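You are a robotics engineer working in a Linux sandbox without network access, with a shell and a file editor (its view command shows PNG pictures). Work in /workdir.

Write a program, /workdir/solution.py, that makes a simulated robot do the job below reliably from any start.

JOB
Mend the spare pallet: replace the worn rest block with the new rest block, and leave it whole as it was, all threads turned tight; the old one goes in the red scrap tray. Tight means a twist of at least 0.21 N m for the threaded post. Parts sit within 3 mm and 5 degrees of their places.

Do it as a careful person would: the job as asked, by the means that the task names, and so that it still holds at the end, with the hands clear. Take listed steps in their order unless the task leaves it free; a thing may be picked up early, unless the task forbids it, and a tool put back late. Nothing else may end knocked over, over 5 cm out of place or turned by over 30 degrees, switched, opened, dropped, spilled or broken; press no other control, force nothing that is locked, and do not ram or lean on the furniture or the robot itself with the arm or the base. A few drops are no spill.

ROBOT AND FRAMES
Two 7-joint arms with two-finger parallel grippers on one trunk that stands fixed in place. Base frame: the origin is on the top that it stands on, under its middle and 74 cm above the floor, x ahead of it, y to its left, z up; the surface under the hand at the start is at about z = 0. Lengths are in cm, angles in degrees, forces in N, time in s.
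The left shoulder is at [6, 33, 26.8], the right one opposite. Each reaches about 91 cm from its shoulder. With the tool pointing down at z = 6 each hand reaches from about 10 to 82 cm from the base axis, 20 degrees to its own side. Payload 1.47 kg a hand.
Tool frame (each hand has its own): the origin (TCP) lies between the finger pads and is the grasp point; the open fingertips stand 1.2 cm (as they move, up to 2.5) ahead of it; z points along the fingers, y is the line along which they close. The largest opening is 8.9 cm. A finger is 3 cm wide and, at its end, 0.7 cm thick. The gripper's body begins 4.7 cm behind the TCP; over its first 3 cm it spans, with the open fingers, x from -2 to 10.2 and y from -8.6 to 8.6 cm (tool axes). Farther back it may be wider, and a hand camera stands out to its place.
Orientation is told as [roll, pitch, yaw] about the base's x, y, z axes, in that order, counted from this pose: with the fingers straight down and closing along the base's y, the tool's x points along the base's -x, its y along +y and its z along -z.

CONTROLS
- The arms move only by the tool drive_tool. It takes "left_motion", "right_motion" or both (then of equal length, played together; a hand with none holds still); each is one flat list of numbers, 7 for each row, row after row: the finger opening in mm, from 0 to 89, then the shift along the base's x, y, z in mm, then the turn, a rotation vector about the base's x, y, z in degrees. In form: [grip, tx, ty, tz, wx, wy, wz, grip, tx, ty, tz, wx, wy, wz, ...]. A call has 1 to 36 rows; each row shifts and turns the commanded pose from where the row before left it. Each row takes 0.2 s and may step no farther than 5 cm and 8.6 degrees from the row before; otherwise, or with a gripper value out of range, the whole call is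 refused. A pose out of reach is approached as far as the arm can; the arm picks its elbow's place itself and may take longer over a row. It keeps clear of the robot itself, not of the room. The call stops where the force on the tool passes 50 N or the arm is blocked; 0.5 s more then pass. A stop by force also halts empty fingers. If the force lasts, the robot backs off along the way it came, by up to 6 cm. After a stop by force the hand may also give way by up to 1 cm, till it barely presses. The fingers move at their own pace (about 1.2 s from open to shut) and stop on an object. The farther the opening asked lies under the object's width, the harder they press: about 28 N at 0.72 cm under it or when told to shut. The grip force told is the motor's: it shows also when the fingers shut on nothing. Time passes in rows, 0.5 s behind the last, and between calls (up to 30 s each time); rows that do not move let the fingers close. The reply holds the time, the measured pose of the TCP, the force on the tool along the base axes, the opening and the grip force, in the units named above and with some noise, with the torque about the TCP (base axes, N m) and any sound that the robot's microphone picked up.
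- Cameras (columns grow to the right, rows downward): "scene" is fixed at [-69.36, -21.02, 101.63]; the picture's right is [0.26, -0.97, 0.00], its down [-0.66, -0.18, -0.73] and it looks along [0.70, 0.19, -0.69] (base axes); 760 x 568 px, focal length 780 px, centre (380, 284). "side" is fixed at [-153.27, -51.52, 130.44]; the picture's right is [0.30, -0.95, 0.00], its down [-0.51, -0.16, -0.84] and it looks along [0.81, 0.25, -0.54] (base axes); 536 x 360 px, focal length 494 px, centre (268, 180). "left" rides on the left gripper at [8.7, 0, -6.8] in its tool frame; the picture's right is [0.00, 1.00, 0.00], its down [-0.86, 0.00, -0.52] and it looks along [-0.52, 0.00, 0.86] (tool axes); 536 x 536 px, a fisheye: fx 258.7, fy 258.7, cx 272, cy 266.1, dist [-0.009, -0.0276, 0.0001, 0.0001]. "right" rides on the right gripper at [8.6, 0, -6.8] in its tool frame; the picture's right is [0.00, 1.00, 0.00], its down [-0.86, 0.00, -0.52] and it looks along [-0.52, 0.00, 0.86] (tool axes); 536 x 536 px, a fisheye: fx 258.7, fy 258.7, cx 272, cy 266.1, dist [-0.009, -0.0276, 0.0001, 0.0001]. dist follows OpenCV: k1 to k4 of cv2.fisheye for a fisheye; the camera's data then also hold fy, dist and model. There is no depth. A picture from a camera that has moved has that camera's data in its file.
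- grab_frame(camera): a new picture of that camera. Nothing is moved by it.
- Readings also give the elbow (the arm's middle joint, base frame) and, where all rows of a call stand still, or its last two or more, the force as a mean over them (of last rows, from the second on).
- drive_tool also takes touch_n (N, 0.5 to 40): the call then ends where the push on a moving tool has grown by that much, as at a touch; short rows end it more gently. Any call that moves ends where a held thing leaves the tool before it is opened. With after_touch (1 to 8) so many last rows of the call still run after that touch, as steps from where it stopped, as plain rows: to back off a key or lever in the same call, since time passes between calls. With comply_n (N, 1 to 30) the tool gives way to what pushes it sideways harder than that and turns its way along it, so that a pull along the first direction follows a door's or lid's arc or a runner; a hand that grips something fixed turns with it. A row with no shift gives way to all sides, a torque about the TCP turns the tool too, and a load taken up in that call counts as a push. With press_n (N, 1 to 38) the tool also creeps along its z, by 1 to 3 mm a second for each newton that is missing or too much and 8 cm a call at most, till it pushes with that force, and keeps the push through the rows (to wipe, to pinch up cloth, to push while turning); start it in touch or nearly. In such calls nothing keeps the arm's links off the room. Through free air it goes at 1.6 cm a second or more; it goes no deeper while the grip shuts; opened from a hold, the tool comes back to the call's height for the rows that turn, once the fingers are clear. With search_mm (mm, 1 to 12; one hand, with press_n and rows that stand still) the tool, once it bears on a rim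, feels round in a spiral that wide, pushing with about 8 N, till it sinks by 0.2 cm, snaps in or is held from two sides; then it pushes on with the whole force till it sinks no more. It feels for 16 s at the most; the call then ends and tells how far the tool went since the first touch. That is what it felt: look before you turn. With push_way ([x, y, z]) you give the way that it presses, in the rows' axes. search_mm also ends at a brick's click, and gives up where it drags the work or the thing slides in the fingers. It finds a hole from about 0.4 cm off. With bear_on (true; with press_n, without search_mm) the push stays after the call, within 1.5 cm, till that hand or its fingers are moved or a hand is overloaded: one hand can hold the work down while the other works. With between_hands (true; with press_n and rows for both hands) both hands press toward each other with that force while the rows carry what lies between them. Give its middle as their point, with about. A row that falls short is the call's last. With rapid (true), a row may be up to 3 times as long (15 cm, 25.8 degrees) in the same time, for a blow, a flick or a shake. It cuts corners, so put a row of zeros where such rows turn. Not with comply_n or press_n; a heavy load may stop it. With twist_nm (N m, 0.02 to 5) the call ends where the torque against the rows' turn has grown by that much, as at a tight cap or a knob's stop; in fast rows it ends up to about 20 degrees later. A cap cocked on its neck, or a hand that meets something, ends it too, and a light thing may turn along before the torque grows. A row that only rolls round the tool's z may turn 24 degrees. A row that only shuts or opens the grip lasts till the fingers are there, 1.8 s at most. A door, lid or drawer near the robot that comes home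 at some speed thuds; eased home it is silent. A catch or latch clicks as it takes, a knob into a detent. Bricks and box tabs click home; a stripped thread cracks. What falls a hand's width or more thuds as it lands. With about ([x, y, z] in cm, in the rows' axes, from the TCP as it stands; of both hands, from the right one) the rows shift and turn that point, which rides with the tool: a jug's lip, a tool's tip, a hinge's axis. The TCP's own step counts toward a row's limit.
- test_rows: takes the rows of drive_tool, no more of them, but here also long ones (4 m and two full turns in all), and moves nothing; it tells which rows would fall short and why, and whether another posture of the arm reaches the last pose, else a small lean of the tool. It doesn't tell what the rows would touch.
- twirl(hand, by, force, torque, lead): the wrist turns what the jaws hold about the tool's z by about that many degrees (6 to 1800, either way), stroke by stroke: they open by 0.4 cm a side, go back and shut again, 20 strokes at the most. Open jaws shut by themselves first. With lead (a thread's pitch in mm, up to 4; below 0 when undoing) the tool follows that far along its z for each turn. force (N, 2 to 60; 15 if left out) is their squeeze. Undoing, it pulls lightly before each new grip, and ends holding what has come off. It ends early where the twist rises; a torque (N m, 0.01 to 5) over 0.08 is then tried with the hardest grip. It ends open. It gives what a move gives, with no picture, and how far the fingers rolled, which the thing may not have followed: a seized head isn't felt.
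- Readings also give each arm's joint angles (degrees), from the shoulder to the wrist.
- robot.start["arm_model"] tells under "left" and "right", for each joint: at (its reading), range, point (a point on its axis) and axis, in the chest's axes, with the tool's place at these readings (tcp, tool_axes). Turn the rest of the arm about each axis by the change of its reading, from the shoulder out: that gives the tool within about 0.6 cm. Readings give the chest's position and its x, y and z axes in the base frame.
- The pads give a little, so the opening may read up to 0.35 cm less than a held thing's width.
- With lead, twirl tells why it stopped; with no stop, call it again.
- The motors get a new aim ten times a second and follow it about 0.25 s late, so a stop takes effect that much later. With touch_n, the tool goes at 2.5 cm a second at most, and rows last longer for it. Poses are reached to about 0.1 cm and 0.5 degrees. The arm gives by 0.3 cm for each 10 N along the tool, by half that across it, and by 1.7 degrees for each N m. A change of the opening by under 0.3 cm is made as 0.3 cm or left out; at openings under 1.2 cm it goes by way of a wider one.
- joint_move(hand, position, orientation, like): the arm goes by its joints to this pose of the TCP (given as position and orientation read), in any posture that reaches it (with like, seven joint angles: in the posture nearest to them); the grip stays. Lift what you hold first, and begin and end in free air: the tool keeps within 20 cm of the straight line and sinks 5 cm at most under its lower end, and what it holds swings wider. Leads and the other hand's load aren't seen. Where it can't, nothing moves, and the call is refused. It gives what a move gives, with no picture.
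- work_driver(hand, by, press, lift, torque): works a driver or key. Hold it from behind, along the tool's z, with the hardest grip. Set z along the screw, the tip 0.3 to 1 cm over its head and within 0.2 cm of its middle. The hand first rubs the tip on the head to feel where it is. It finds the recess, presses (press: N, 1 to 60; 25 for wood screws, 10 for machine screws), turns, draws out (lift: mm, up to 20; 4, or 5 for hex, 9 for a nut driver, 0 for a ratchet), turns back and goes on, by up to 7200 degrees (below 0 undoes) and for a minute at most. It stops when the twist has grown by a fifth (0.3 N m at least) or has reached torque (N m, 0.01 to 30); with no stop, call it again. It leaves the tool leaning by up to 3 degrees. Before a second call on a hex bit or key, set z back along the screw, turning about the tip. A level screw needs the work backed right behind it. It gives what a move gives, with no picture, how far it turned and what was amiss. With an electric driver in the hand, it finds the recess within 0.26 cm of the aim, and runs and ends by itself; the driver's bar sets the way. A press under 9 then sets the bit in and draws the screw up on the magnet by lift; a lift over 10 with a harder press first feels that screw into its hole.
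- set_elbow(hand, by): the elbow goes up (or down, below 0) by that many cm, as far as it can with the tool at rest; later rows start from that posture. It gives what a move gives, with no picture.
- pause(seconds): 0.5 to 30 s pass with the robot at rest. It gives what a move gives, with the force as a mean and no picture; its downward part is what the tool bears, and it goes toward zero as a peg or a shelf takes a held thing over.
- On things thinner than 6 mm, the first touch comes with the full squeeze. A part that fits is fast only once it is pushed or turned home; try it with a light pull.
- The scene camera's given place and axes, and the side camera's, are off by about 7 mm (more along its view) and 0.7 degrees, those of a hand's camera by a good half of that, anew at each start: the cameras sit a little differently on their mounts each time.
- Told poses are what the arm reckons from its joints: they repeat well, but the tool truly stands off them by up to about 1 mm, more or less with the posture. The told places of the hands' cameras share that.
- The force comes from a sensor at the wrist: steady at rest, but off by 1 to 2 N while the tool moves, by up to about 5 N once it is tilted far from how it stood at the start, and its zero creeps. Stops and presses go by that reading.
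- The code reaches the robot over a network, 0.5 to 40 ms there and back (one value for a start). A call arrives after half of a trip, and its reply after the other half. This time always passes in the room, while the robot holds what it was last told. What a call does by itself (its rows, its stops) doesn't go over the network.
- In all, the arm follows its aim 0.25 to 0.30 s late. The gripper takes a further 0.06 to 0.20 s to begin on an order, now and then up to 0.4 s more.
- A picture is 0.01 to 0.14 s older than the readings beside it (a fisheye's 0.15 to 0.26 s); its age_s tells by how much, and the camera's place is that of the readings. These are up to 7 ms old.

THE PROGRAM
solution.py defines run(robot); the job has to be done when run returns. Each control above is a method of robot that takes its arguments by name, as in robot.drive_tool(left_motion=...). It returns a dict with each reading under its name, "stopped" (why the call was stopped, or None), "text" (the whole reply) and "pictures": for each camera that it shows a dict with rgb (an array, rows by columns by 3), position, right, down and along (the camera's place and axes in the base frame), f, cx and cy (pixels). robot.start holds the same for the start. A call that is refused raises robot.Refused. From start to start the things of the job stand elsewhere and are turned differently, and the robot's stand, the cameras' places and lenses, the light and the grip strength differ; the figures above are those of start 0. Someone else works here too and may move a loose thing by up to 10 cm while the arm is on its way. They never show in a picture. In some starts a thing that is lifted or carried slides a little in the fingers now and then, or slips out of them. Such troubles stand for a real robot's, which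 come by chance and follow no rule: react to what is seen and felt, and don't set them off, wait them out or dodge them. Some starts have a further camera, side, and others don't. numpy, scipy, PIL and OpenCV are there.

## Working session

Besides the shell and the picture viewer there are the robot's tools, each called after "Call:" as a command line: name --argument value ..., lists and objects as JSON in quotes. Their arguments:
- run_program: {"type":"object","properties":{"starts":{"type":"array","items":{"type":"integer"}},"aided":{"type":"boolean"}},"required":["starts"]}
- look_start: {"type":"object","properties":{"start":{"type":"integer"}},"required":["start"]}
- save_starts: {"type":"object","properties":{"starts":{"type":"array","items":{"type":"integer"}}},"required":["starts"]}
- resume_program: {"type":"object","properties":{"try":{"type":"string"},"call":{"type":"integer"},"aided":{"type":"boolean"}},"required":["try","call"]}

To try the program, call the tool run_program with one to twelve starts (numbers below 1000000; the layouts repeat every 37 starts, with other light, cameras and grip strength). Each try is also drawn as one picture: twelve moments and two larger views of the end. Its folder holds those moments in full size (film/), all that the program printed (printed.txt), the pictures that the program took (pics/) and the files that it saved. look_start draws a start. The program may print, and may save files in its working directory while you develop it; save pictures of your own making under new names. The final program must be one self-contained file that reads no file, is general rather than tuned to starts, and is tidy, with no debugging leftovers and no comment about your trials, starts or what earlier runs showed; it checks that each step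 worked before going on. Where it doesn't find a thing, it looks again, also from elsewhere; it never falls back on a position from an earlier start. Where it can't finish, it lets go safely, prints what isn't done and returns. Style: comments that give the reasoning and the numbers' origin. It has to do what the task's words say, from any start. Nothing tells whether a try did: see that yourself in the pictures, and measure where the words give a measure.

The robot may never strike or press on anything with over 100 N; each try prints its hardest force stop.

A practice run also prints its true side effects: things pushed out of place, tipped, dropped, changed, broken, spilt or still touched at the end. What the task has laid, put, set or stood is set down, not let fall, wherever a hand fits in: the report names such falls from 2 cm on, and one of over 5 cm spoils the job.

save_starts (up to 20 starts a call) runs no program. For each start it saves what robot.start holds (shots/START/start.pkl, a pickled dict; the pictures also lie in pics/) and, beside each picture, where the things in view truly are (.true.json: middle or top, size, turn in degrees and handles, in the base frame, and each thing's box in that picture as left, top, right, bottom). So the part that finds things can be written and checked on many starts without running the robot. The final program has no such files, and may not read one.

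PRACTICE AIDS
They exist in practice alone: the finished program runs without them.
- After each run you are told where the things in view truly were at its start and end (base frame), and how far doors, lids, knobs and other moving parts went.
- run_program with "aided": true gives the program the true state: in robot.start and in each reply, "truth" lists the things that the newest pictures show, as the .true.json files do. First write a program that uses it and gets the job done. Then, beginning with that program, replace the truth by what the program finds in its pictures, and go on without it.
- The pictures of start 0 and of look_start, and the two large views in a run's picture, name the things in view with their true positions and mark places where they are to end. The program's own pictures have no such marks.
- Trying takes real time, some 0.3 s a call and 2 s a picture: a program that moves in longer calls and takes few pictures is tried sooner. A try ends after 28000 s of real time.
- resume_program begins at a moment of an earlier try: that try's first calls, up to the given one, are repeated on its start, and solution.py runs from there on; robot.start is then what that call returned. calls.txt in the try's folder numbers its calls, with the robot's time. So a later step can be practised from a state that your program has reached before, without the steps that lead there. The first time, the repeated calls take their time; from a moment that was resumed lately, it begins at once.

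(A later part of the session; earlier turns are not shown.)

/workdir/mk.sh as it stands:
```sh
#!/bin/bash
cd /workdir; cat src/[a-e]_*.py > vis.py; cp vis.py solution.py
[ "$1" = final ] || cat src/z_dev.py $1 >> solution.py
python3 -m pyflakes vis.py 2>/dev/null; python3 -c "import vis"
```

```bash
cd /workdir && cat src/a_head.py src/c_room.py; cat u30.py; cat mkres.py
```

```text
"""Mend the spare pallet: swap its worn rest block for the new one.

The leaflet gives the build: the block sits on two dowels, the keeper plate goes
over the block and two studs, and two posts screw onto the studs. So the arm on
the pallet's side takes off posts and keeper, stands them on bare table, sets the
worn block down in the tray, and builds the pallet up again round the new block.

Everything is found in the pictures, anew before each grip and each fit. Lengths
are in cm, angles in degrees, forces in N; poses are 4 x 4 matrices in the base
frame. The sizes of the parts are measured ones.
"""
import itertools
from contextlib import suppress

import cv2
import numpy as np
from scipy import ndimage
from scipy.optimize import least_squares
from scipy.spatial.transform import Rotation

X, Y, UP = np.eye(3)


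class Trouble(Exception):
    """A step did not work; it may be tried again after a fresh look."""


class GiveUp(Exception):
    """The job cannot be finished."""


# ---------------------------------------------------------------- geometry

def turn(axis, degrees):
    return cv2.Rodrigues(np.radians(np.asarray(axis, float) * degrees))[0]


def frame(position=(0, 0, 0), axes=None):
    pose = np.eye(4)
    pose[:3, 3] = position
    if axes is not None:
        pose[:3, :3] = axes
    return pose


def level(position, yaw):
    return frame(position, turn(UP, yaw))


def nudge(six):
    """The pose for a shift and a rotation vector."""
    return frame(six[:3], turn(six[3:], 1))


def shifted(pose, by):
    return frame(by) @ pose


def spun(pose, rotation, about=None):
    """The pose turned about a point, by default its own origin."""
    about = pose[:3, 3] if about is None else about
    return frame(about, rotation) @ frame(-about) @ pose


def placed(pose, points):
    return np.asarray(points) @ pose[:3, :3].T + pose[:3, 3]


def inverse(pose):
    return frame(-pose[:3, 3] @ pose[:3, :3], pose[:3, :3].T)


def turn_between(first, second):
    return Rotation.from_matrix(second[:3, :3] @ first[:3, :3].T).as_rotvec(degrees=True)


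def norm(vectors):
    return np.linalg.norm(vectors, axis=-1)


def unit(vectors):
    return vectors / (norm(vectors)[..., None] + 1e-12)


def wrap(degrees):
    return (degrees + 180) % 360 - 180


def bearing(vector):
    return np.degrees(np.arctan2(vector[1], vector[0]))


def heading(degrees):
    return turn(UP, degrees)[:, 0]


def tilt(pose):
    return np.degrees(np.arccos(np.clip(pose[2, 2], -1, 1)))


def across(pose):
    """The bearing, in its own frame, of the level line across a thing that lies."""
    return bearing(np.cross(UP, pose[:3, 2]) @ pose[:3, :3])


def gap(first, second):
    """The level distance between two poses."""
    return norm(first[:2, 3] - second[:2, 3])


def lattice(xs, ys, zs):
    return np.stack(np.meshgrid(xs, ys, zs, indexing="ij"), -1)


def square(centre, reach, step, heights):
    offsets = np.arange(-reach, reach + step / 2, step)
    return lattice(centre[0] + offsets, centre[1] + offsets, heights)


def slab(length, width, corner, heights, facets=1):
    """Vertices of an upright prism whose corners are cut off in so many facets."""
    angles = np.radians(np.linspace(0, 90, facets + 1))
    quarter = [length / 2 - corner, width / 2 - corner] + corner * np.c_[np.cos(angles), np.sin(angles)]
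    return np.array([(x * sx, y * sy, z) for x, y in quarter
                     for sx in (1, -1) for sy in (1, -1) for z in heights])


# ---------------------------------------------------------------- the things

class Shape:
    """A thing as convex pieces of one colour. Its origin is the middle of its
    underside, its x runs along its length; all are alike after half a turn."""

    def __init__(self, colour, *pieces):
        self.colour, self.pieces = colour, pieces
        self.vertices = np.vstack(pieces)
        self.size = np.ptp(self.vertices, axis=0)
        self.middle = UP * self.size[2] / 2


POST = Shape("blue", np.vstack([slab(3.0, 3.0, 1.5, (0.1, 13.55), 10), slab(2.7, 2.7, 1.35, (0, 13.7), 10)]))
KEEPER = Shape("brass", slab(16.0, 5.4, 0.7, (0, 1.0), 3))
BLOCK = Shape("black", slab(7.2, 5.2, 0.35, (0, 1.2)),
              np.vstack([slab(5.4, 3.4, 0.35, (1.2, 6.25)), slab(4.7, 2.7, 0, (6.6,))]))
TRAY = Shape("red", slab(15.0, 13.0, 1.0, (0, 5.0), 3))
FLOOR = 0.4               # the height of the tray's floor

# The pallet's frame is the block's seat on the deck, with x through both studs
# and y toward the brass bar. The four black holes in the deck's corners show
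# where it is even when it is stripped.
DECK = 2.4
PALLET_MIDDLE = np.array([0, 5.25, 0])
HOLES = PALLET_MIDDLE + np.array([(x, y, 0) for x in (-13.2, 13.2) for y in (-7.45, 7.45)])
HOLE_RADIUS = 0.5
STUDS = (-6.0, 6.0)
BAR, BAR_SIZE = np.array([0, 10.5, 0]), (17, 4, 1.4)
RESTS = np.array([0, DECK])       # what things stand on


# ---------------------------------------------------------------- keeping clear

def box_points(xs, ys, zs, spacing=1.5):
    return lattice(*[np.linspace(*span, int(abs(span[1] - span[0]) / spacing) + 2)
                     for span in (xs, ys, zs)]).reshape(-1, 3)


def hand_points(opening):
    """Points all over the hand, in the tool's frame."""
    inner = opening / 2
    finger = np.vstack([box_points((-1.5, 1.5), (inner, inner + 0.8), (fingertip(opening), -1.5)),
                        box_points((-1.8, 1.8), (inner, inner + 3.0), (-2.0, -4.7))])
    body = box_points((-2.0, 4.0), (-6.5, 6.5), (-4.7, -7.7))
    wrist = box_points((-4.5, 4.5), (-5.5, 5.5), (-8.0, -24.0), 3)
    camera = box_points((4.0, 10.4), (-1.8, 1.8), (-5.0, -10.0))
    return np.vstack([finger, finger * [1, -1, 1], body, wrist, camera])


def shape_points(shape):
    return np.vstack([box_points(*np.c_[piece.min(0), piece.max(0)]) for piece in shape.pieces])


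class Room:
    """How high things reach over each spot of the table."""

    STEP = 0.5
    GRID = lattice(np.arange(-25, 85, STEP), np.arange(-80, 80, STEP), [0])[:, :, 0]
    MARGINS = (0, 1, 2, 3.5)

    def __init__(self, boxes, other=0):
        self.heights = np.zeros(self.GRID.shape[:2]) + other
        for pose, size in boxes:
            corners = placed(pose, slab(size[0], size[1], 0, (0, size[2])))
            cover = np.zeros(self.heights.shape, np.uint8)
            cv2.fillConvexPoly(cover, cv2.convexHull(self.cells(corners)[:, ::-1].astype(np.int32)), 1)
            self.heights = np.maximum(self.heights, cover * corners[:, 2].max())
        self.padded = {}
        for margin in self.MARGINS:
            cells = 2 * int(margin / self.STEP) + 1
            disc = cv2.getStructuringElement(cv2.MORPH_ELLIPSE, (cells, cells))
            self.padded[margin] = cv2.dilate(self.heights, disc)

    @classmethod
    def cells(cls, points):
        cells = np.rint((points - cls.GRID[0, 0])[..., :2] / cls.STEP).astype(int)
        return np.clip(cells, 0, np.array(cls.GRID.shape[:2]) - 1)

    @classmethod
    def at(cls, chart, points):
        return chart[tuple(np.moveaxis(cls.cells(points), -1, 0))]

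    def rise(self, points, margin):
        """How far the points must go up to clear all within the margin beside them."""
        return (self.at(self.padded[margin], points) - points[..., 2]).max(-1)

    def tightness(self, points):
        """0 with room all round, more the nearer something is, 100 for a touch."""
        costs = zip(self.MARGINS, (100, 8, 3, 1))
        return next((cost for margin, cost in costs if self.rise(points, margin) > 0), 0)


def column(x, y, width, height):
    """Boxes that together cover a round column."""
    return [(level([x, y, 0], yaw), (width, 0.42 * width, height)) for yaw in (0, 45, 90, 135)]


# The robot's own fixed parts: the mast's round foot, the plate on it, its pole,
# which leans backward, and the two arms' columns with their flanges.
ROBOT_BOXES = (column(0, 0, 9.6, 8) + [(frame([-1.6, 0, 0]), (18.8, 6, 12)), (frame([-6, 0, 0]), (18, 6, 60))]
               + [box for y in (33, -33) for box in column(6, y, 10.5, 30) + column(6, y, 12.5, 1.5)])


def table_tones(views):
    """For each view, its colours over the room's grid, and where it shows them."""
    pixels = [view.project(Room.GRID) for view in views]
    return [(sample(view.tone, spots), sample(view.valid, spots) > 0.99) for view, spots in zip(views, pixels)]


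def bare_table(views, pallet):
    """Where on the room's grid at least two views show the table's own colour."""
    beside = box_distance(pallet @ frame(PALLET_MIDDLE - UP * DECK), (30, 18.5, 1), Room.GRID)
    votes = np.zeros(beside.shape)
    for tone, valid in table_tones(views):
        tone = cv2.GaussianBlur(tone, (0, 0), 0.7) + 1e-3
        table = valid & (beside > 1) & (beside < 8)
        if table.sum() < 200:
            continue
        tone /= np.median(tone[table], 0)
        # The faintest thing on the table, the grey stand, differs by 10 % in hue;
        # the table's own shading stays within a quarter of its brightness.
        bright = tone.mean(2)
        votes = votes + valid * (np.ptp(tone, axis=2) < 0.055 * bright) * (np.abs(bright - 1) < 0.25)
    return ~ndimage.binary_opening(votes < 2, iterations=2)


def find_leaflet(views, pallet):
    """Boxes that cover the leaflet, none if it is not seen. It is an A3 board that
    leans back by 27 degrees. Its foot is a 42 cm line on the table, which faces
    the pallet and has the brighter paper behind it in all views."""
    tones, valid = zip(*table_tones(views))
    bright = np.ma.median(np.ma.array(np.mean(tones, 3), mask=~np.array(valid)), 0).filled(np.nan)
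    best, foot = 0.6, None
    for yaw in range(0, 360, 2):
        facing = level(pallet[:3, 3] * [1, 1, 0], yaw)
        grid = placed(facing, lattice(np.arange(-45, 45, 1.0), np.arange(12, 50, 0.5), [0])[:, :, 0])
        strips = Room.at(bright, grid)
        steps = np.nan_to_num(ramp(strips[:, 3:] - strips[:, :-3], 0.05, 0.25))
        score = ndimage.uniform_filter1d(steps, 42, 0, mode="constant")[21:-21]
        if score.max() > best:
            along, out = np.unravel_index(np.argmax(score), score.shape)
            best, foot = score.max(), level(grid[along + 21, out + 1], yaw)
    if foot is None:
        return []
    return [(foot @ frame(Y * (front + 20) / 2), (44, 20 - front, min(2 * front + 4, 27)))
            for front in range(0, 14, 2)]
from u21 import *
import vis,sys
run=sys.argv[1]; ns=list(map(int,sys.argv[2:]))
j=state(run,ns[0]); views=[lp(run,n) for n in ns]; q=j.keeper; q.lost=True; q.in_hand=None
m0=vis.match; seen=[]
def m(shape,pose,views,*a):
    r=m0(shape,pose,views,*a)
    if not a: seen.append((r,pose))
    return r
vis.match=m
j.locate(q,views,q.middle,20); print('->',F(q.pose), q.middle)
P=shape_points(KEEPER)
for r,p in sorted(seen,key=lambda t:-t[0])[:10]:
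    print(round(r,2),F(p),placed(p,KEEPER.middle),'cut',round(-min(box_distance(*b,placed(p,P)).min() for b in j.pallet_boxes()),2))
# dev: build a solution.py that goes on from a saved state.  usage: mkres.py RUN PICTURE LOSTINDEX FIRSTSTEP
from u21 import *
import base64, zlib, subprocess
run,n,lost,first=sys.argv[1],int(sys.argv[2]),int(sys.argv[3]),sys.argv[4]
j=state(run,n); v=lp(run,n); d=pickle.load(open(f'runs/{run}/room.pkl','rb'))
data=dict(side=j.arm.side,pallet=j.pallet.tolist(),poses=[q.pose.tolist() for q in j.parts],mount=d['mount'].tolist(),bare=j.bare.tolist(),other=j.other.tolist(),leaflet=[(p.tolist(),s) for p,s in j.leaflet])
blob=base64.b64encode(zlib.compress(pickle.dumps(data))).decode()
open('x_tmp.py','w').write(f'''
import base64, zlib
def _survey(self):
    d=pickle.loads(zlib.decompress(base64.b64decode({blob!r})))
    if self.arm.side!=d['side']: self.arm,self.idle=self.idle,self.arm
    self.pallet,self.mount,self.bare,self.other=[np.array(d[k]) for k in('pallet','mount','bare','other')]
    self.leaflet=[(np.array(p),s) for p,s in d['leaflet']]
    self.posts=[Part("post",POST,None,a) for a in STUDS]; self.keeper,self.worn=Part("keeper plate",KEEPER,None),Part("worn block",BLOCK,None)
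    self.new,self.tray=Part("new block",BLOCK,None),Part("scrap tray",TRAY,None)
    self.parts=self.posts+[self.keeper,self.worn,self.tray,self.new]
    for q,p in zip(self.parts,d['poses']): q.pose=np.array(p)
    self.parts[{lost}].lost=True
Job.survey=_survey
_att=Job.attempt
def _att2(self,step,*a):
    if step.startswith({first!r}): self._go=True
    if step.startswith('find') or getattr(self,'_go',0): return _att(self,step,*a)
Job.attempt=_att2
''')
subprocess.run(['./mk.sh','x_tmp.py'])
```

```bash
cd /workdir && ./mk.sh final && cp solution.py final2.py && cp -r src src_054 && diff final.py solution.py; grep -c truth solution.py; md5sum solution.py
```

```text
139,141d138
<         self.core = np.vstack([
<             piece.mean(0) + lattice(*[(-0.3, 0, 0.3)] * 3).reshape(-1, 3) * np.ptp(piece, axis=0)
<             for piece in pieces])
336c333
< FLAT, SHIFT, STANDING, LOOSE = [0, 1, 5], [0, 1, 2], [0, 1, 2, 5], [0, 1, 2, 3, 4, 5]
---
> FLAT, STANDING, LOOSE = [0, 1, 5], [0, 1, 2, 5], [0, 1, 2, 3, 4, 5]
1515c1512
<         for attempt in range(4):
---
>         for _ in range(4):
0
9cb11d20191a360507b6d93eab6a099d  solution.py
```

Call:
run_program --starts '[212,213,214,215,216,217,218,219,220,221,222,223]' --aided false

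```text
start 212: the program ran to its end; ended at 702 s after 465 calls; force stops 0; side effects: none; picture: runs/054_start212/film.png
truly, at the start (base frame, cm): new rest block middle [37.7, -54.5, 3.3], turned -160.0 degrees; keeper plate middle [27.0, -29.6, 4.1], turned -45.0 degrees; threaded post middle [22.8, -25.3, 11.5], turned -45.0 degrees; threaded post middle [31.3, -33.8, 11.5], turned -45.0 degrees; worn rest block middle [27.0, -29.6, 5.7], turned -45.0 degrees; red scrap tray top [54.6, -49.9, 0.4], turned -39.0 degrees; leaflet middle [43.9, -5.0, 13.3], turned -44.0 degrees; scrap tray middle [54.6, -49.9, 2.5], turned -39.0 degrees; spare pallet middle [30.7, -25.8, 3.0], turned -45.0 degrees
truly, at the end (base frame, cm): new rest block middle [27.0, -29.6, 5.7], turned 135.0 degrees; keeper plate middle [27.1, -29.6, 4.1], turned -45.0 degrees; threaded post middle [22.8, -25.3, 11.4], turned -98.0 degrees; threaded post middle [31.2, -33.8, 11.4], turned -143.0 degrees; worn rest block middle [54.7, -49.8, 3.7], turned -98.0 degrees; red scrap tray top [54.6, -49.9, 0.4], turned -39.0 degrees; spare pallet middle [30.7, -25.9, 3.0], turned -45.0 degrees; leaflet middle [43.9, -5.0, 13.3], turned -44.0 degrees; post stand middle [7.3, -12.5, 1.5], turned -55.0 degrees; scrap tray middle [54.6, -49.9, 2.5], turned -39.0 degrees
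The pallet is mended.

start 213: the program ran to its end; ended at 689 s after 446 calls; force stops 0; side effects: none; picture: runs/054_start213/film.png
truly, at the start (base frame, cm): new rest block middle [35.4, -50.7, 3.3], turned 42.0 degrees; keeper plate middle [27.0, -29.6, 4.1], turned -45.0 degrees; threaded post middle [22.8, -25.3, 11.5], turned -45.0 degrees; threaded post middle [31.3, -33.8, 11.5], turned -45.0 degrees; worn rest block middle [27.0, -29.6, 5.7], turned -45.0 degrees; red scrap tray top [52.1, -45.2, 0.4], turned -46.0 degrees; scrap tray middle [52.1, -45.2, 2.5], turned -46.0 degrees; spare pallet middle [30.7, -25.8, 3.0], turned -45.0 degrees; leaflet middle [58.7, -7.2, 13.3], turned -30.0 degrees
truly, at the end (base frame, cm): new rest block middle [27.0, -29.5, 5.7], turned -45.0 degrees; keeper plate middle [27.1, -29.6, 4.1], turned -45.0 degrees; threaded post middle [22.8, -25.3, 11.4], turned -97.0 degrees; threaded post middle [31.2, -33.8, 11.4], turned -142.0 degrees; worn rest block middle [52.1, -45.1, 3.7], turned -46.0 degrees; red scrap tray top [52.1, -45.2, 0.4], turned -46.0 degrees; spare pallet middle [30.7, -25.8, 3.0], turned -45.0 degrees; post stand middle [7.2, -10.8, 1.5], turned -51.0 degrees; scrap tray middle [52.1, -45.2, 2.5], turned -46.0 degrees; leaflet middle [58.7, -7.2, 13.3], turned -30.0 degrees
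The pallet is mended.

start 214: the program ran to its end; ended at 704 s after 475 calls; force stops 0; side effects: none; picture: runs/054_start214/film.png
truly, at the start (base frame, cm): new rest block middle [5.6, 14.9, 3.3], turned -106.0 degrees; keeper plate middle [27.0, 22.5, 4.1], turned -135.0 degrees; threaded post middle [31.3, 26.7, 11.5], turned -135.0 degrees; threaded post middle [22.8, 18.2, 11.5], turned -135.0 degrees; worn rest block middle [27.0, 22.5, 5.7], turned -135.0 degrees; red scrap tray top [15.1, -7.4, 0.4], turned -103.0 degrees; leaflet middle [50.0, -2.8, 13.3], turned -135.0 degrees
truly, at the end (base frame, cm): new rest block middle [27.0, 22.5, 5.7], turned 45.0 degrees; keeper plate middle [27.0, 22.5, 4.1], turned -134.0 degrees; threaded post middle [31.3, 26.7, 11.4], turned -140.0 degrees; threaded post middle [22.8, 18.3, 11.4], turned -179.0 degrees; worn rest block middle [15.4, -7.4, 3.7], turned 138.0 degrees; red scrap tray top [15.1, -7.4, 0.4], turned -103.0 degrees; spare pallet middle [30.7, 18.8, 3.0], turned -135.0 degrees; leaflet middle [50.0, -2.8, 13.3], turned -135.0 degrees; post stand middle [53.1, 32.0, 1.5], turned -117.0 degrees; scrap tray middle [15.1, -7.4, 2.5], turned -103.0 degrees
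Trouble to put the worn block in the tray: it slipped out of the fingers.
The pallet is mended.

start 215: the program ran to its end; ended at 694 s after 444 calls; force stops 0; side effects: none; picture: runs/054_start215/film.png
truly, at the start (base frame, cm): new rest block middle [29.5, -48.6, 3.3], turned -11.0 degrees; keeper plate middle [27.0, -29.6, 4.1], turned -45.0 degrees; threaded post middle [22.8, -25.3, 11.5], turned -45.0 degrees; threaded post middle [31.3, -33.8, 11.5], turned -45.0 degrees; worn rest block middle [27.0, -29.6, 5.7], turned -45.0 degrees; red scrap tray top [51.0, -48.6, 0.4], turned -75.0 degrees; leaflet middle [52.1, -1.7, 13.3], turned -43.0 degrees; scrap tray middle [51.0, -48.6, 2.5], turned -75.0 degrees; spare pallet middle [30.7, -25.8, 3.0], turned -45.0 degrees
truly, at the end (base frame, cm): new rest block middle [27.0, -29.6, 5.7], turned -45.0 degrees; keeper plate middle [27.0, -29.6, 4.1], turned -45.0 degrees; threaded post middle [22.7, -25.3, 11.4], turned -99.0 degrees; threaded post middle [31.2, -33.8, 11.4], turned -140.0 degrees; worn rest block middle [50.8, -48.7, 3.7], turned -15.0 degrees; red scrap tray top [51.0, -48.6, 0.4], turned -75.0 degrees; spare pallet middle [30.7, -25.9, 3.0], turned -45.0 degrees; post stand middle [7.2, -18.3, 1.5], turned -61.0 degrees; scrap tray middle [51.0, -48.6, 2.5], turned -75.0 degrees; leaflet middle [52.1, -1.7, 13.3], turned -43.0 degrees
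The pallet is mended.

start 216: the program ran to its end; ended at 774 s after 522 calls; force stops 0; side effects: none; picture: runs/054_start216/film.png
truly, at the start (base frame, cm): new rest block middle [9.8, 9.7, 3.3], turned 164.0 degrees; keeper plate middle [23.5, 26.0, 4.1], turned -135.0 degrees; threaded post middle [27.7, 30.3, 11.5], turned -135.0 degrees; threaded post middle [19.2, 21.8, 11.5], turned -135.0 degrees; worn rest block middle [23.5, 26.0, 5.7], turned -135.0 degrees; red scrap tray top [15.7, -6.4, 0.4], turned -148.0 degrees; post stand middle [32.7, 49.0, 1.5], turned -126.0 degrees; spare pallet middle [27.2, 22.3, 3.0], turned -135.0 degrees
truly, at the end (base frame, cm): new rest block middle [23.5, 26.1, 5.7], turned -135.0 degrees; keeper plate middle [23.5, 26.1, 4.1], turned -135.0 degrees; threaded post middle [27.7, 30.3, 11.4], turned -132.0 degrees; threaded post middle [19.2, 21.8, 11.4], turned -177.0 degrees; worn rest block middle [15.7, -6.2, 3.7], turned 152.0 degrees; red scrap tray top [15.7, -6.4, 0.4], turned -148.0 degrees; spare pallet middle [27.2, 22.3, 3.0], turned -135.0 degrees; post stand middle [32.7, 49.0, 1.5], turned -126.0 degrees; leaflet middle [57.2, 9.3, 13.3], turned -144.0 degrees; scrap tray middle [15.7, -6.4, 2.5], turned -148.0 degrees
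Trouble to put the new block on: the arm fell short.
Trouble to put the new block on: the arm fell short.
The pallet is mended.

start 217: the program ran to its end; ended at 696 s after 444 calls; force stops 0; side effects: none; picture: runs/054_start217/film.png
truly, at the start (base frame, cm): new rest block middle [24.5, -49.2, 3.3], turned -105.0 degrees; keeper plate middle [27.0, -29.6, 4.1], turned -45.0 degrees; threaded post middle [22.8, -25.3, 11.5], turned -45.0 degrees; threaded post middle [31.3, -33.8, 11.5], turned -45.0 degrees; worn rest block middle [27.0, -29.6, 5.7], turned -45.0 degrees; red scrap tray top [60.0, -40.1, 0.4], turned -62.0 degrees; leaflet middle [44.5, -1.6, 13.3], turned -29.0 degrees; spare pallet middle [30.7, -25.8, 3.0], turned -45.0 degrees; scrap tray middle [60.0, -40.1, 2.5], turned -62.0 degrees
truly, at the end (base frame, cm): new rest block middle [27.0, -29.6, 5.7], turned -45.0 degrees; keeper plate middle [27.1, -29.6, 4.1], turned -45.0 degrees; threaded post middle [22.8, -25.3, 11.4], turned -97.0 degrees; threaded post middle [31.2, -33.8, 11.4], turned -140.0 degrees; worn rest block middle [60.0, -40.2, 3.7], turned 27.0 degrees; red scrap tray top [60.0, -40.1, 0.4], turned -62.0 degrees; spare pallet middle [30.7, -25.8, 3.0], turned -45.0 degrees; post stand middle [12.1, -13.8, 1.5], turned -27.0 degrees; leaflet middle [44.5, -1.6, 13.3], turned -29.0 degrees; scrap tray middle [60.0, -40.1, 2.5], turned -62.0 degrees
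The pallet is mended.

start 218: the program ran to its end; ended at 675 s after 446 calls; force stops 0; side effects: none; picture: runs/054_start218/film.png
truly, at the start (base frame, cm): new rest block middle [5.1, 12.3, 3.3], turned 163.0 degrees; keeper plate middle [27.0, 29.6, 4.1], turned -135.0 degrees; threaded post middle [31.3, 33.8, 11.5], turned -135.0 degrees; threaded post middle [22.8, 25.3, 11.5], turned -135.0 degrees; worn rest block middle [27.0, 29.6, 5.7], turned -135.0 degrees; red scrap tray top [17.9, -2.8, 0.4], turned -122.0 degrees; post stand middle [50.3, 45.2, 1.5], turned -157.0 degrees; spare pallet middle [30.7, 25.8, 3.0], turned -135.0 degrees
truly, at the end (base frame, cm): new rest block middle [26.9, 29.6, 5.7], turned -135.0 degrees; keeper plate middle [26.9, 29.5, 4.1], turned -135.0 degrees; threaded post middle [31.2, 33.8, 11.4], turned -123.0 degrees; threaded post middle [22.7, 25.3, 11.4], turned -161.0 degrees; worn rest block middle [17.8, -3.1, 3.7], turned 148.0 degrees; red scrap tray top [17.9, -2.8, 0.4], turned -122.0 degrees; spare pallet middle [30.7, 25.9, 3.0], turned -135.0 degrees; post stand middle [50.3, 45.2, 1.5], turned -157.0 degrees; scrap tray middle [17.9, -2.8, 2.5], turned -122.0 degrees
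The pallet is mended.

start 219: the program ran to its end; ended at 671 s after 449 calls; force stops 0; side effects: none; picture: runs/054_start219/film.png
truly, at the start (base frame, cm): new rest block middle [21.0, 2.9, 3.3], turned -168.0 degrees; keeper plate middle [23.2, 25.0, 4.1], turned -90.0 degrees; threaded post middle [23.2, 31.0, 11.5], turned -90.0 degrees; threaded post middle [23.2, 19.0, 11.5], turned -90.0 degrees; worn rest block middle [23.2, 25.0, 5.7], turned -90.0 degrees; red scrap tray top [50.0, 1.8, 0.4], turned -60.0 degrees; leaflet middle [51.5, 37.2, 13.3], turned -96.0 degrees; spare pallet middle [28.4, 25.0, 3.0], turned -90.0 degrees; post stand middle [18.5, 46.8, 1.5], turned -83.0 degrees; scrap tray middle [50.0, 1.8, 2.5], turned -60.0 degrees
truly, at the end (base frame, cm): new rest block middle [23.2, 25.0, 5.7], turned 90.0 degrees; keeper plate middle [23.2, 25.0, 4.1], turned -90.0 degrees; threaded post middle [23.2, 31.0, 11.4], turned -133.0 degrees; threaded post middle [23.2, 19.0, 11.4], turned 153.0 degrees; worn rest block middle [50.1, 1.6, 3.7], turned 0.0 degrees; red scrap tray top [50.0, 1.8, 0.4], turned -60.0 degrees; spare pallet middle [28.4, 25.0, 3.0], turned -90.0 degrees; leaflet middle [51.5, 37.2, 13.3], turned -96.0 degrees; post stand middle [18.5, 46.8, 1.5], turned -83.0 degrees; scrap tray middle [50.0, 1.8, 2.5], turned -60.0 degrees
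The pallet is mended.

start 220: the program ran to its end; ended at 688 s after 450 calls; force stops 0; side effects: none; picture: runs/054_start220/film.png
truly, at the start (base frame, cm): new rest block middle [29.1, -47.4, 3.3], turned -58.0 degrees; keeper plate middle [27.0, -29.6, 4.1], turned -45.0 degrees; threaded post middle [22.8, -25.3, 11.5], turned -45.0 degrees; threaded post middle [31.3, -33.8, 11.5], turned -45.0 degrees; worn rest block middle [27.0, -29.6, 5.7], turned -45.0 degrees; red scrap tray top [50.1, -44.1, 0.4], turned -21.0 degrees; scrap tray middle [50.1, -44.1, 2.5], turned -21.0 degrees; leaflet middle [55.2, -6.9, 13.3], turned -40.0 degrees; spare pallet middle [30.7, -25.8, 3.0], turned -45.0 degrees; post stand middle [12.9, -8.4, 1.5], turned -73.0 degrees
truly, at the end (base frame, cm): new rest block middle [27.0, -29.5, 5.7], turned -45.0 degrees; keeper plate middle [27.0, -29.5, 4.1], turned -45.0 degrees; threaded post middle [22.7, -25.3, 11.4], turned -99.0 degrees; threaded post middle [31.2, -33.8, 11.4], turned -140.0 degrees; worn rest block middle [50.2, -44.1, 3.7], turned -81.0 degrees; red scrap tray top [50.1, -44.1, 0.4], turned -21.0 degrees; spare pallet middle [30.7, -25.9, 3.0], turned -45.0 degrees; post stand middle [12.9, -8.4, 1.5], turned -73.0 degrees; scrap tray middle [50.1, -44.1, 2.5], turned -21.0 degrees; leaflet middle [55.2, -6.9, 13.3], turned -40.0 degrees
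The pallet is mended.

start 221: the program ran to its end; ended at 637 s after 421 calls; force stops 0; side effects: none; picture: runs/054_start221/film.png
truly, at the start (base frame, cm): new rest block middle [11.0, 8.9, 3.3], turned -113.0 degrees; keeper plate middle [27.0, 22.5, 4.1], turned -135.0 degrees; threaded post middle [31.3, 26.7, 11.5], turned -135.0 degrees; threaded post middle [22.8, 18.2, 11.5], turned -135.0 degrees; worn rest block middle [27.0, 22.5, 5.7], turned -135.0 degrees; red scrap tray top [13.7, -9.7, 0.4], turned -142.0 degrees; post stand middle [49.0, 29.4, 1.5], turned -139.0 degrees
truly, at the end (base frame, cm): new rest block middle [11.0, 8.9, 3.3], turned -113.0 degrees; keeper plate middle [27.0, 22.5, 4.1], turned -135.0 degrees; threaded post middle [41.9, 41.6, 6.9], turned -62.0 degrees; threaded post middle [31.4, 17.1, 5.7], turned -108.0 degrees; worn rest block middle [27.0, 22.5, 5.7], turned -135.0 degrees; red scrap tray top [13.7, -9.7, 0.4], turned -142.0 degrees; leaflet middle [56.8, 0.1, 13.3], turned -146.0 degrees; spare pallet middle [30.7, 18.8, 3.0], turned -135.0 degrees; post stand middle [49.0, 29.4, 1.5], turned -139.0 degrees; scrap tray middle [13.7, -9.7, 2.5], turned -142.0 degrees
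Trouble to take post 2 off: it slipped out of the fingers.
Trouble to take post 2 off: it is not where it was.
Trouble to take post 2 off: it has moved.
Trouble to take post 2 off: it has moved.
Trouble to take post 2 off: it has moved.
Trouble to take post 2 off: it has moved.
Trouble to take post 2 off: it has moved.
Trouble to take post 2 off: it has moved.
Trouble to take post 2 off: it is not where it was.
Not done: take post 2 off, and all after it (it is not where it was).

start 222: the program ran to its end; ended at 685 s after 467 calls; force stops 0; side effects: none; picture: runs/054_start222/film.png
truly, at the start (base frame, cm): new rest block middle [3.9, 13.3, 3.3], turned -126.0 degrees; keeper plate middle [27.0, 22.5, 4.1], turned -135.0 degrees; threaded post middle [31.3, 26.7, 11.5], turned -135.0 degrees; threaded post middle [22.8, 18.2, 11.5], turned -135.0 degrees; worn rest block middle [27.0, 22.5, 5.7], turned -135.0 degrees; red scrap tray top [12.1, -10.8, 0.4], turned -119.0 degrees; post stand middle [41.9, 44.0, 1.5], turned -171.0 degrees; spare pallet middle [30.7, 18.8, 3.0], turned -135.0 degrees
truly, at the end (base frame, cm): new rest block middle [27.0, 22.5, 5.7], turned 45.0 degrees; keeper plate middle [27.0, 22.4, 4.1], turned -135.0 degrees; threaded post middle [31.2, 26.8, 11.4], turned -139.0 degrees; threaded post middle [22.7, 18.3, 11.4], turned -178.0 degrees; worn rest block middle [11.9, -10.6, 3.7], turned 121.0 degrees; red scrap tray top [12.1, -10.8, 0.4], turned -119.0 degrees; spare pallet middle [30.7, 18.8, 3.0], turned -135.0 degrees; post stand middle [41.9, 44.0, 1.5], turned -171.0 degrees; leaflet middle [54.8, 3.6, 13.3], turned -122.0 degrees; scrap tray middle [12.1, -10.8, 2.5], turned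 -119.0 degrees
The pallet is mended.

start 223: the program ran to its end; ended at 583 s after 401 calls; force stops 0; side effects: none; picture: runs/054_start223/film.png
truly, at the start (base frame, cm): new rest block middle [10.3, 16.8, 3.3], turned 101.0 degrees; keeper plate middle [27.0, 29.6, 4.1], turned -135.0 degrees; threaded post middle [31.3, 33.8, 11.5], turned -135.0 degrees; threaded post middle [22.8, 25.3, 11.5], turned -135.0 degrees; worn rest block middle [27.0, 29.6, 5.7], turned -135.0 degrees; red scrap tray top [18.4, -3.4, 0.4], turned -115.0 degrees; post stand middle [42.4, 43.8, 1.5], turned -138.0 degrees; spare pallet middle [30.7, 25.8, 3.0], turned -135.0 degrees
truly, at the end (base frame, cm): new rest block middle [1.6, 17.4, 3.3], turned 103.0 degrees; keeper plate middle [25.1, 47.7, 0.5], turned -135.0 degrees; threaded post middle [52.1, 35.6, 6.9], turned -59.0 degrees; threaded post middle [40.1, 14.7, 6.9], turned -59.0 degrees; worn rest block middle [18.3, -3.5, 3.7], turned 155.0 degrees; red scrap tray top [18.4, -3.4, 0.4], turned -115.0 degrees; scrap tray middle [18.4, -3.4, 2.5], turned -115.0 degrees
Trouble to put the new block on: it is not where it was.
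Trouble to put the new block on: something is in the fingers' way.
Trouble to put the new block on: something is in the fingers' way.
Trouble to put the new block on: something is in the fingers' way.
Trouble to put the new block on: something is in the fingers' way.
Trouble to put the new block on: something is in the fingers' way.
Trouble to put the new block on: something is in the fingers' way.
Trouble to put the new block on: something is in the fingers' way.
Trouble to put the new block on: the arm was stopped: stopped in row 4 (left hand): the arm was blocked (forearm on something outside); the commanded pose is now the measured one.
Not done: put the new block on, and all after it (the arm was stopped: stopped in row 4 (left hand): the arm was blocked (forearm on something outside); the commanded pose is now the measured one).
```

View /workdir/runs/054_start221/film.png

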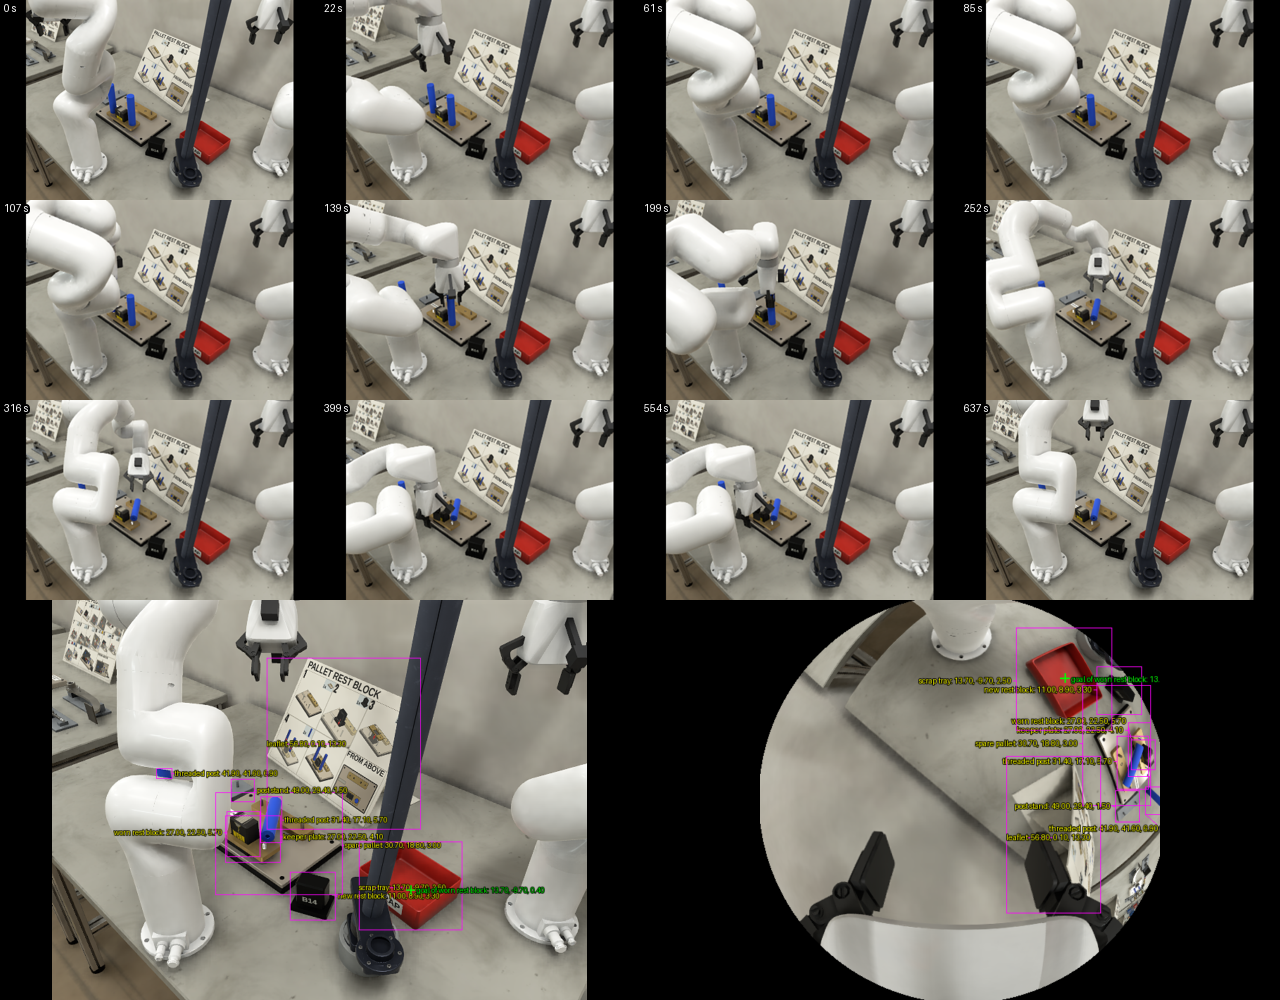

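View /workdir/runs/054_start223/film.png

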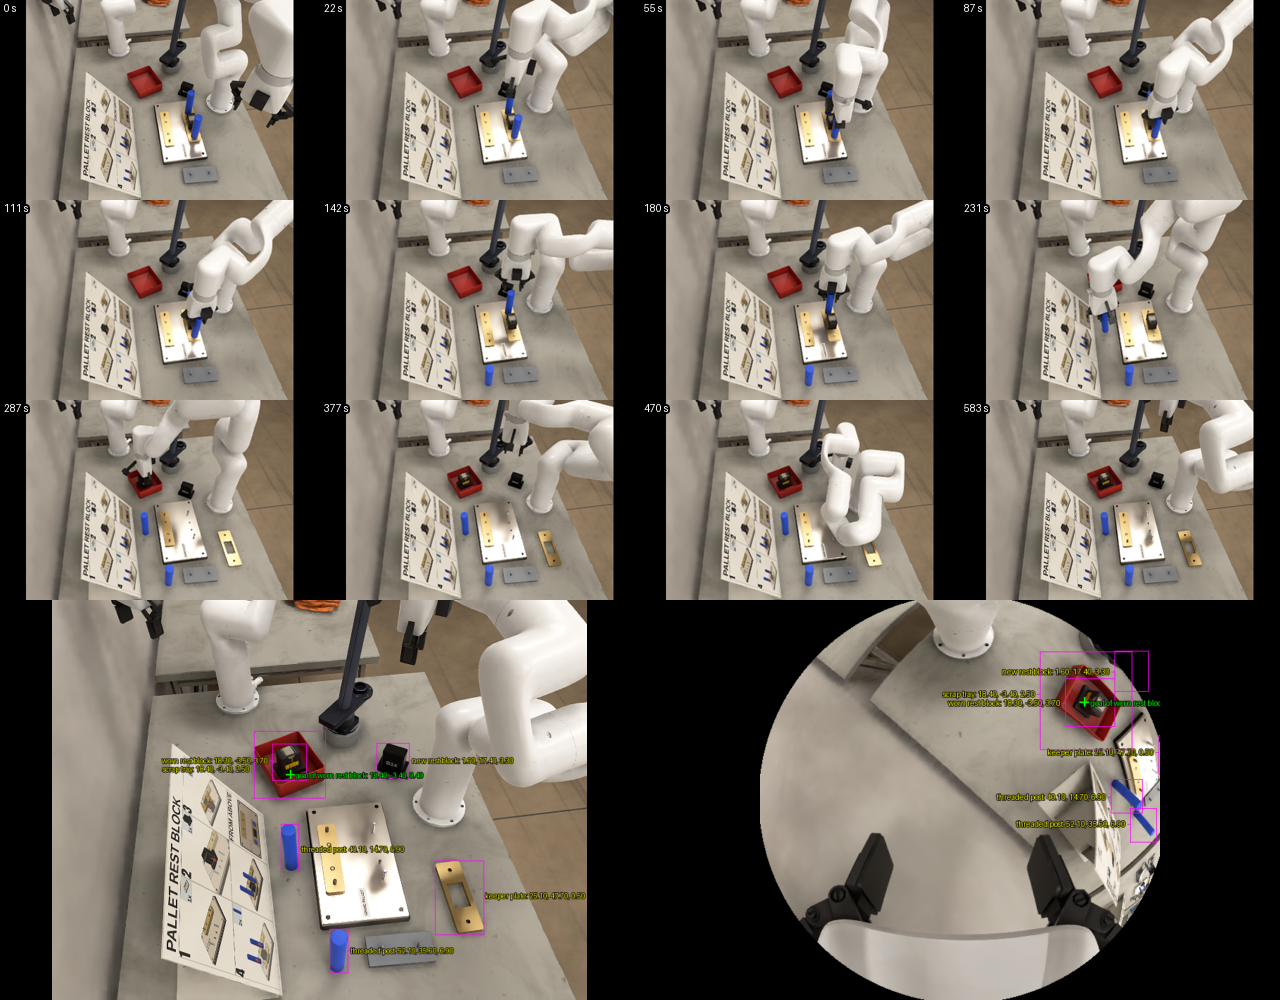

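```bash
cd /workdir; cat src/d_arm.py; ls runs/054_start221 runs/054_start221/pics | head -80
```

```text
# ---------------------------------------------------------------- moving

DOWN = np.diag([-1.0, 1.0, -1.0])     # the tool's axes at orientation [0, 0, 0]
MAX_TWIST = 135   # either side of the hand's natural yaw; beyond it the elbow swings wide


class Arm:
    """One arm, driven by absolute poses of its tool."""

    def __init__(self, robot, side):
        self.robot, self.side, self.reply = robot, side, robot.start
        self.shoulder = np.array([6.0, 33.0 if side == "left" else -33.0, 0])
        self.aim, self.opening = self.pose, self.read("gripper_width")
        self.load = None      # the width of what it holds

    def read(self, name):
        return np.array(self.reply[f"{self.side}_{name}"], float)

    @property
    def pose(self):
        axes = Rotation.from_euler("xyz", self.read("orientation"), degrees=True).as_matrix()
        return frame(self.read("position"), axes @ DOWN)

    def holds(self):
        # A firm grip reads 22 to 29 N, fingers with nothing between them none.
        return (self.load is not None and self.read("gripper_force") > 10
                and abs(self.read("gripper_width") - self.load) < 0.4)

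    def misses(self, goal, distance, degrees):
        return norm((self.pose - goal)[:3, 3]) > distance or norm(turn_between(self.pose, goal)) > degrees

    def rows(self, poses):
        rows = []
        for before, pose in zip([self.aim] + poses, poses):
            rows += [np.clip(self.opening * 10, 0, 89), *(pose - before)[:3, 3] * 10, *turn_between(before, pose)]
        return [float(value) for value in rows]

    def play(self, poses, **guards):
        """Go through the poses. Tells whether one of the guards stopped the arm."""
        stopped = None
        while poses and not stopped:
            now, poses = poses[:36], poses[36:]
            try:
                self.reply = self.robot.drive_tool(**{self.side + "_motion": self.rows(now)}, **guards)
            except self.robot.Refused as refusal:
                raise Trouble(f"the move was refused ({refusal})") from None
            stopped = self.reply["stopped"]
            # The next rows start where the last ones aimed, unless the arm did not get there.
            strayed = stopped or "press_n" in guards
            short = not strayed and self.misses(now[-1], 1, 4)
            self.aim = self.pose if strayed or short else now[-1]
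            if self.load is not None and not self.holds():
                raise Trouble("it slipped out of the fingers")
            if short:
                raise Trouble("the arm fell short")
        if stopped and (not guards or self.load is not None and "blocked" in stopped):
            raise Trouble("the arm was stopped: " + stopped)
        return bool(stopped)

    def line(self, goal, step=2.5, rest=0, **guards):
        start = self.aim
        shift, rotation = (goal - start)[:3, 3], turn_between(start, goal)
        count = int(max(norm(shift) / step, norm(rotation) / 8)) + 1
        poses = [shifted(spun(start, turn(rotation, share)), shift * share)
                 for share in np.arange(1, count + 1) / count]
        return self.play(poses + [goal] * rest, **guards)

    def rest(self, rows=3, **guards):
        return self.play([self.aim] * rows, **guards)

    def force(self):
        """The force on the tool, as a mean if the last rows were at rest."""
        return self.read("mean force" if f"{self.side}_mean force" in self.reply else "force")

    def give_way(self):
        """Go with what pulls the hand sideways. Arm and pads give by some 0.03 cm a newton."""
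        pull = self.force() * [1, 1, 0]
        if norm(pull) > 2:        # less is within what the sensor and the joints can tell
            self.line(shifted(self.aim, np.clip(0.03 * pull, -0.4, 0.4)), rest=2)

    def open(self, opening):
        self.opening, self.load = min(opening, 8.9), None
        self.rest(1)

    def grip(self, width):
        """Squeeze fully (that takes 0.72 cm under the width), but no farther, so
        that fingers that lose their load do not sweep it aside."""
        self.opening = width - 1.0
        self.rest(3)
        self.load = width
        if not self.holds():
            self.load = None
            raise Trouble("the fingers did not close on it")

    def roll(self, degrees, rise=0.0):
        """Poses that turn the tool about the upright through its TCP."""
        count = int(abs(degrees) / 23.5) + 1      # such rows may turn 24 degrees
        return [shifted(spun(self.aim, turn(UP, degrees * share)), UP * rise * share)
                for share in np.arange(1, count + 1) / count]

    def settle(self, goal, point):
        """Bring the tool to the goal more exactly than the 0.1 cm and 0.5 degrees
        of a plain move, judged at a point in its frame. Friction in the joints
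        leaves the same error after the same approach, so each try comes from above."""
        aim = goal
        self.line(shifted(aim, UP * 0.8))
        for attempt in range(3):
            self.play([shifted(aim, UP * 0.8)] * (2 * bool(attempt)) + [shifted(aim, UP * 0.4), aim, aim])
            miss = placed(goal, point) - placed(self.pose, point)
            if norm(miss[:2]) < 0.04 and norm(turn_between(self.pose, goal)) < 0.45:
                break
            aim = goal @ inverse(self.pose) @ aim

    def polar(self, pose):
        """Bearing and distance from the shoulder, height, twist and lean of a pose.
        At twist 0 the camera is on the far side, and joint 7 mid-range."""
        out = pose[:3, 3] - self.shoulder
        back = -pose[:3, 2]
        lean = unit(np.cross(UP, back)) * np.degrees(np.arccos(np.clip(back[2], -1, 1)))
        twist = wrap(bearing(turn(lean, -1) @ pose[:3, 0]) - bearing(out))
        return np.array([bearing(out), norm(out[:2]), out[2], twist, *(turn(UP, -bearing(out)) @ lean)[:2]])

    def unpolar(self, way, distance, height, twist, *lean):
        axes = turn(UP, way) @ turn([*lean, 0], 1) @ turn(UP, twist + 180) @ DOWN
        return frame(self.shoulder + heading(way) * distance + UP * height, axes)

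    def upright(self, point, twist=0):
        """The tool straight down at a point."""
        out = point - self.shoulder
        return self.unpolar(bearing(out), norm(out[:2]), out[2], twist, 0, 0)

    def swing(self, *corners):
        """Closely spaced poses through polar corners. Going round the shoulder like
        this keeps the elbow up and the wrist unwound."""
        poses = [self.unpolar(*corners[0])]
        for start, goal in zip(corners, corners[1:]):
            # Fine enough that no point of the hand jumps more than about 2 cm.
            count = int(np.max(np.abs(goal - start) / [3, 2, 3, 10, 5, 5])) + 1
            poses += [self.unpolar(*values) for values in np.linspace(start, goal, count + 1)[1:]]
        return poses

    def follow(self, poses, step):
        """Go along closely spaced poses in rows of the given length, and come to rest."""
        poses = [self.aim] + poses
        time = np.cumsum([0] + [max(norm((b - a)[:3, 3]) / step, norm(turn_between(a, b)) / 8.2) + 1e-6
                                for a, b in zip(poses, poses[1:])])
        rows = []
        for moment in np.linspace(0, time[-1], int(time[-1]) + 2)[1:]:
            index = np.searchsorted(time, moment - 1e-9) - 1
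            before, after = poses[index:index + 2]
            share = (moment - time[index]) / (time[index + 1] - time[index])
            rows.append(shifted(spun(before, turn(turn_between(before, after), share)),
                                (after - before)[:3, 3] * share))
        self.play(rows + [poses[-1]] * 2)
        if self.misses(self.aim, 0.25, 0.8):      # more than friction leaves: the aim was reckoned wrongly
            self.aim = self.pose
        self.raise_elbow()

    def raise_elbow(self, aside=12):
        """As the hand turns, the elbow drifts aside: toward the room, and in the end
        into postures that the arm cannot get out of."""
        out = unit((self.aim[:3, 3] - self.shoulder) * [1, 1, 0])
        if abs(np.cross(out, self.read("elbow") - self.shoulder)[2]) > aside:
            with suppress(self.robot.Refused):
                self.reply = self.robot.set_elbow(hand=self.side, by=30)

    def passes_upright(self, start, goal):
        """Whether the upper arm passes the upright between two poses of the tool, 35
        to 45 cm out. Unless the elbow is then in line, the shoulder flips round,
        and near the arm's column a flipped one lets the elbow sink to the table."""
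        near, far = sorted(self.polar(pose)[1] for pose in (start, goal))
        return near < 45 and far > 35 and far - near > 4

    def flipped(self):
        return abs(self.read("joint angles")[2]) > 90

    def unwind(self):
        """Go back to the plain posture if shoulder or wrist has flipped over or is
        near the end of its range: that leaves no room for a full stroke."""
        joints = self.read("joint angles")
        if self.flipped() or abs(joints[4]) > 90 or joints[5] < 0 or abs(joints[6]) > 170:
            self.rise()
            with suppress(Trouble):
                self.line(self.upright(self.aim[:3, 3], self.polar(self.aim)[3]))
            ahead = self.shoulder + X * 28 + UP * 42
            with suppress(self.robot.Refused):
                self.reply = self.robot.joint_move(hand=self.side, position=ahead.tolist(), orientation=[0, 0, 180],
                                                   like=[0, -40, 0, 120, 0, 100, 0])
                self.aim = self.pose

    def rise(self):
        """Straight up, to where the hand is over everything on the table."""
        self.line(shifted(self.aim, UP * max(36 - self.aim[2, 3], 0)), step=4)

    def withdraw(self):
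        """Feel the way back out of a tight place. An arm that is then too folded to
        go straight up rights the hand and stretches as it goes."""
        self.line(self.aim @ frame(-UP * 6), step=0.5, touch_n=15)
        self.raise_elbow()
        if not self.reaches([shifted(self.aim, UP * 10)]):
            now = self.polar(self.aim)
            for out in (0, 6, -6):
                route = self.swing(now, np.r_[now[:4] + [0, out, 10, 0], 0, 0])[1:]
                if self.reaches(route):
                    self.play(route, touch_n=8)
                    return

    def park(self):
        """Out of the other arm's way. A wall may stand close by, so the hand first
        draws in along its own arm, and then feels its way round to straight ahead."""
        self.rise()
        now = self.polar(self.aim)
        drawn = np.r_[now[0], min(now[1], 23), now[2:]]
        self.follow(self.swing(now, drawn), 4)
        if self.play(self.swing(drawn, np.r_[0, drawn[1:]])[1:], touch_n=8):
            touched = self.polar(self.aim)
            self.play(self.swing(touched, touched + [np.sign(now[0]) * 10, 0, 0, 0, 0, 0])[1:])

    def reaches(self, *routes):
        """Whether the arm can go along these routes in turn. A call takes 36 rows."""
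        poses = []
        for route in routes:
            picks = np.unique(np.linspace(0, len(route) - 1, 17).round().astype(int))
            poses += [route[index] for index in picks]
        try:
            return "short" not in self.robot.test_rows(**{self.side + "_motion": self.rows(poses)})["text"]
        except self.robot.Refused:
            return False
runs/054_start221:
calls.txt
film
film.png
pics
printed.txt
solution.py

runs/054_start221/pics:
000_left.json
000_left.png
000_right.json
000_right.png
000_scene.json
000_scene.png
000_side.json
000_side.png
012_left.json
012_left.png
016_left.json
016_left.png
020_left.json
020_left.png
024_left.json
024_left.png
028_left.json
028_left.png
036_left.json
036_left.png
040_left.json
040_left.png
041_left.json
041_left.png
095_left.json
095_left.png
101_left.json
101_left.png
109_left.json
109_left.png
112_left.json
112_left.png
113_left.json
113_left.png
171_left.json
171_left.png
175_left.json
175_left.png
179_left.json
179_left.png
183_left.json
183_left.png
187_left.json
187_left.png
201_left.json
201_left.png
205_left.json
205_left.png
211_left.json
211_left.png
214_left.json
214_left.png
218_left.json
218_left.png
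221_left.json
221_left.png
225_left.json
225_left.png
240_left.json
240_left.png
243_left.json
243_left.png
249_left.json
249_left.png
252_left.json
252_left.png
256_left.json
256_left.png
259_left.json
259_left.png
263_left.json
```

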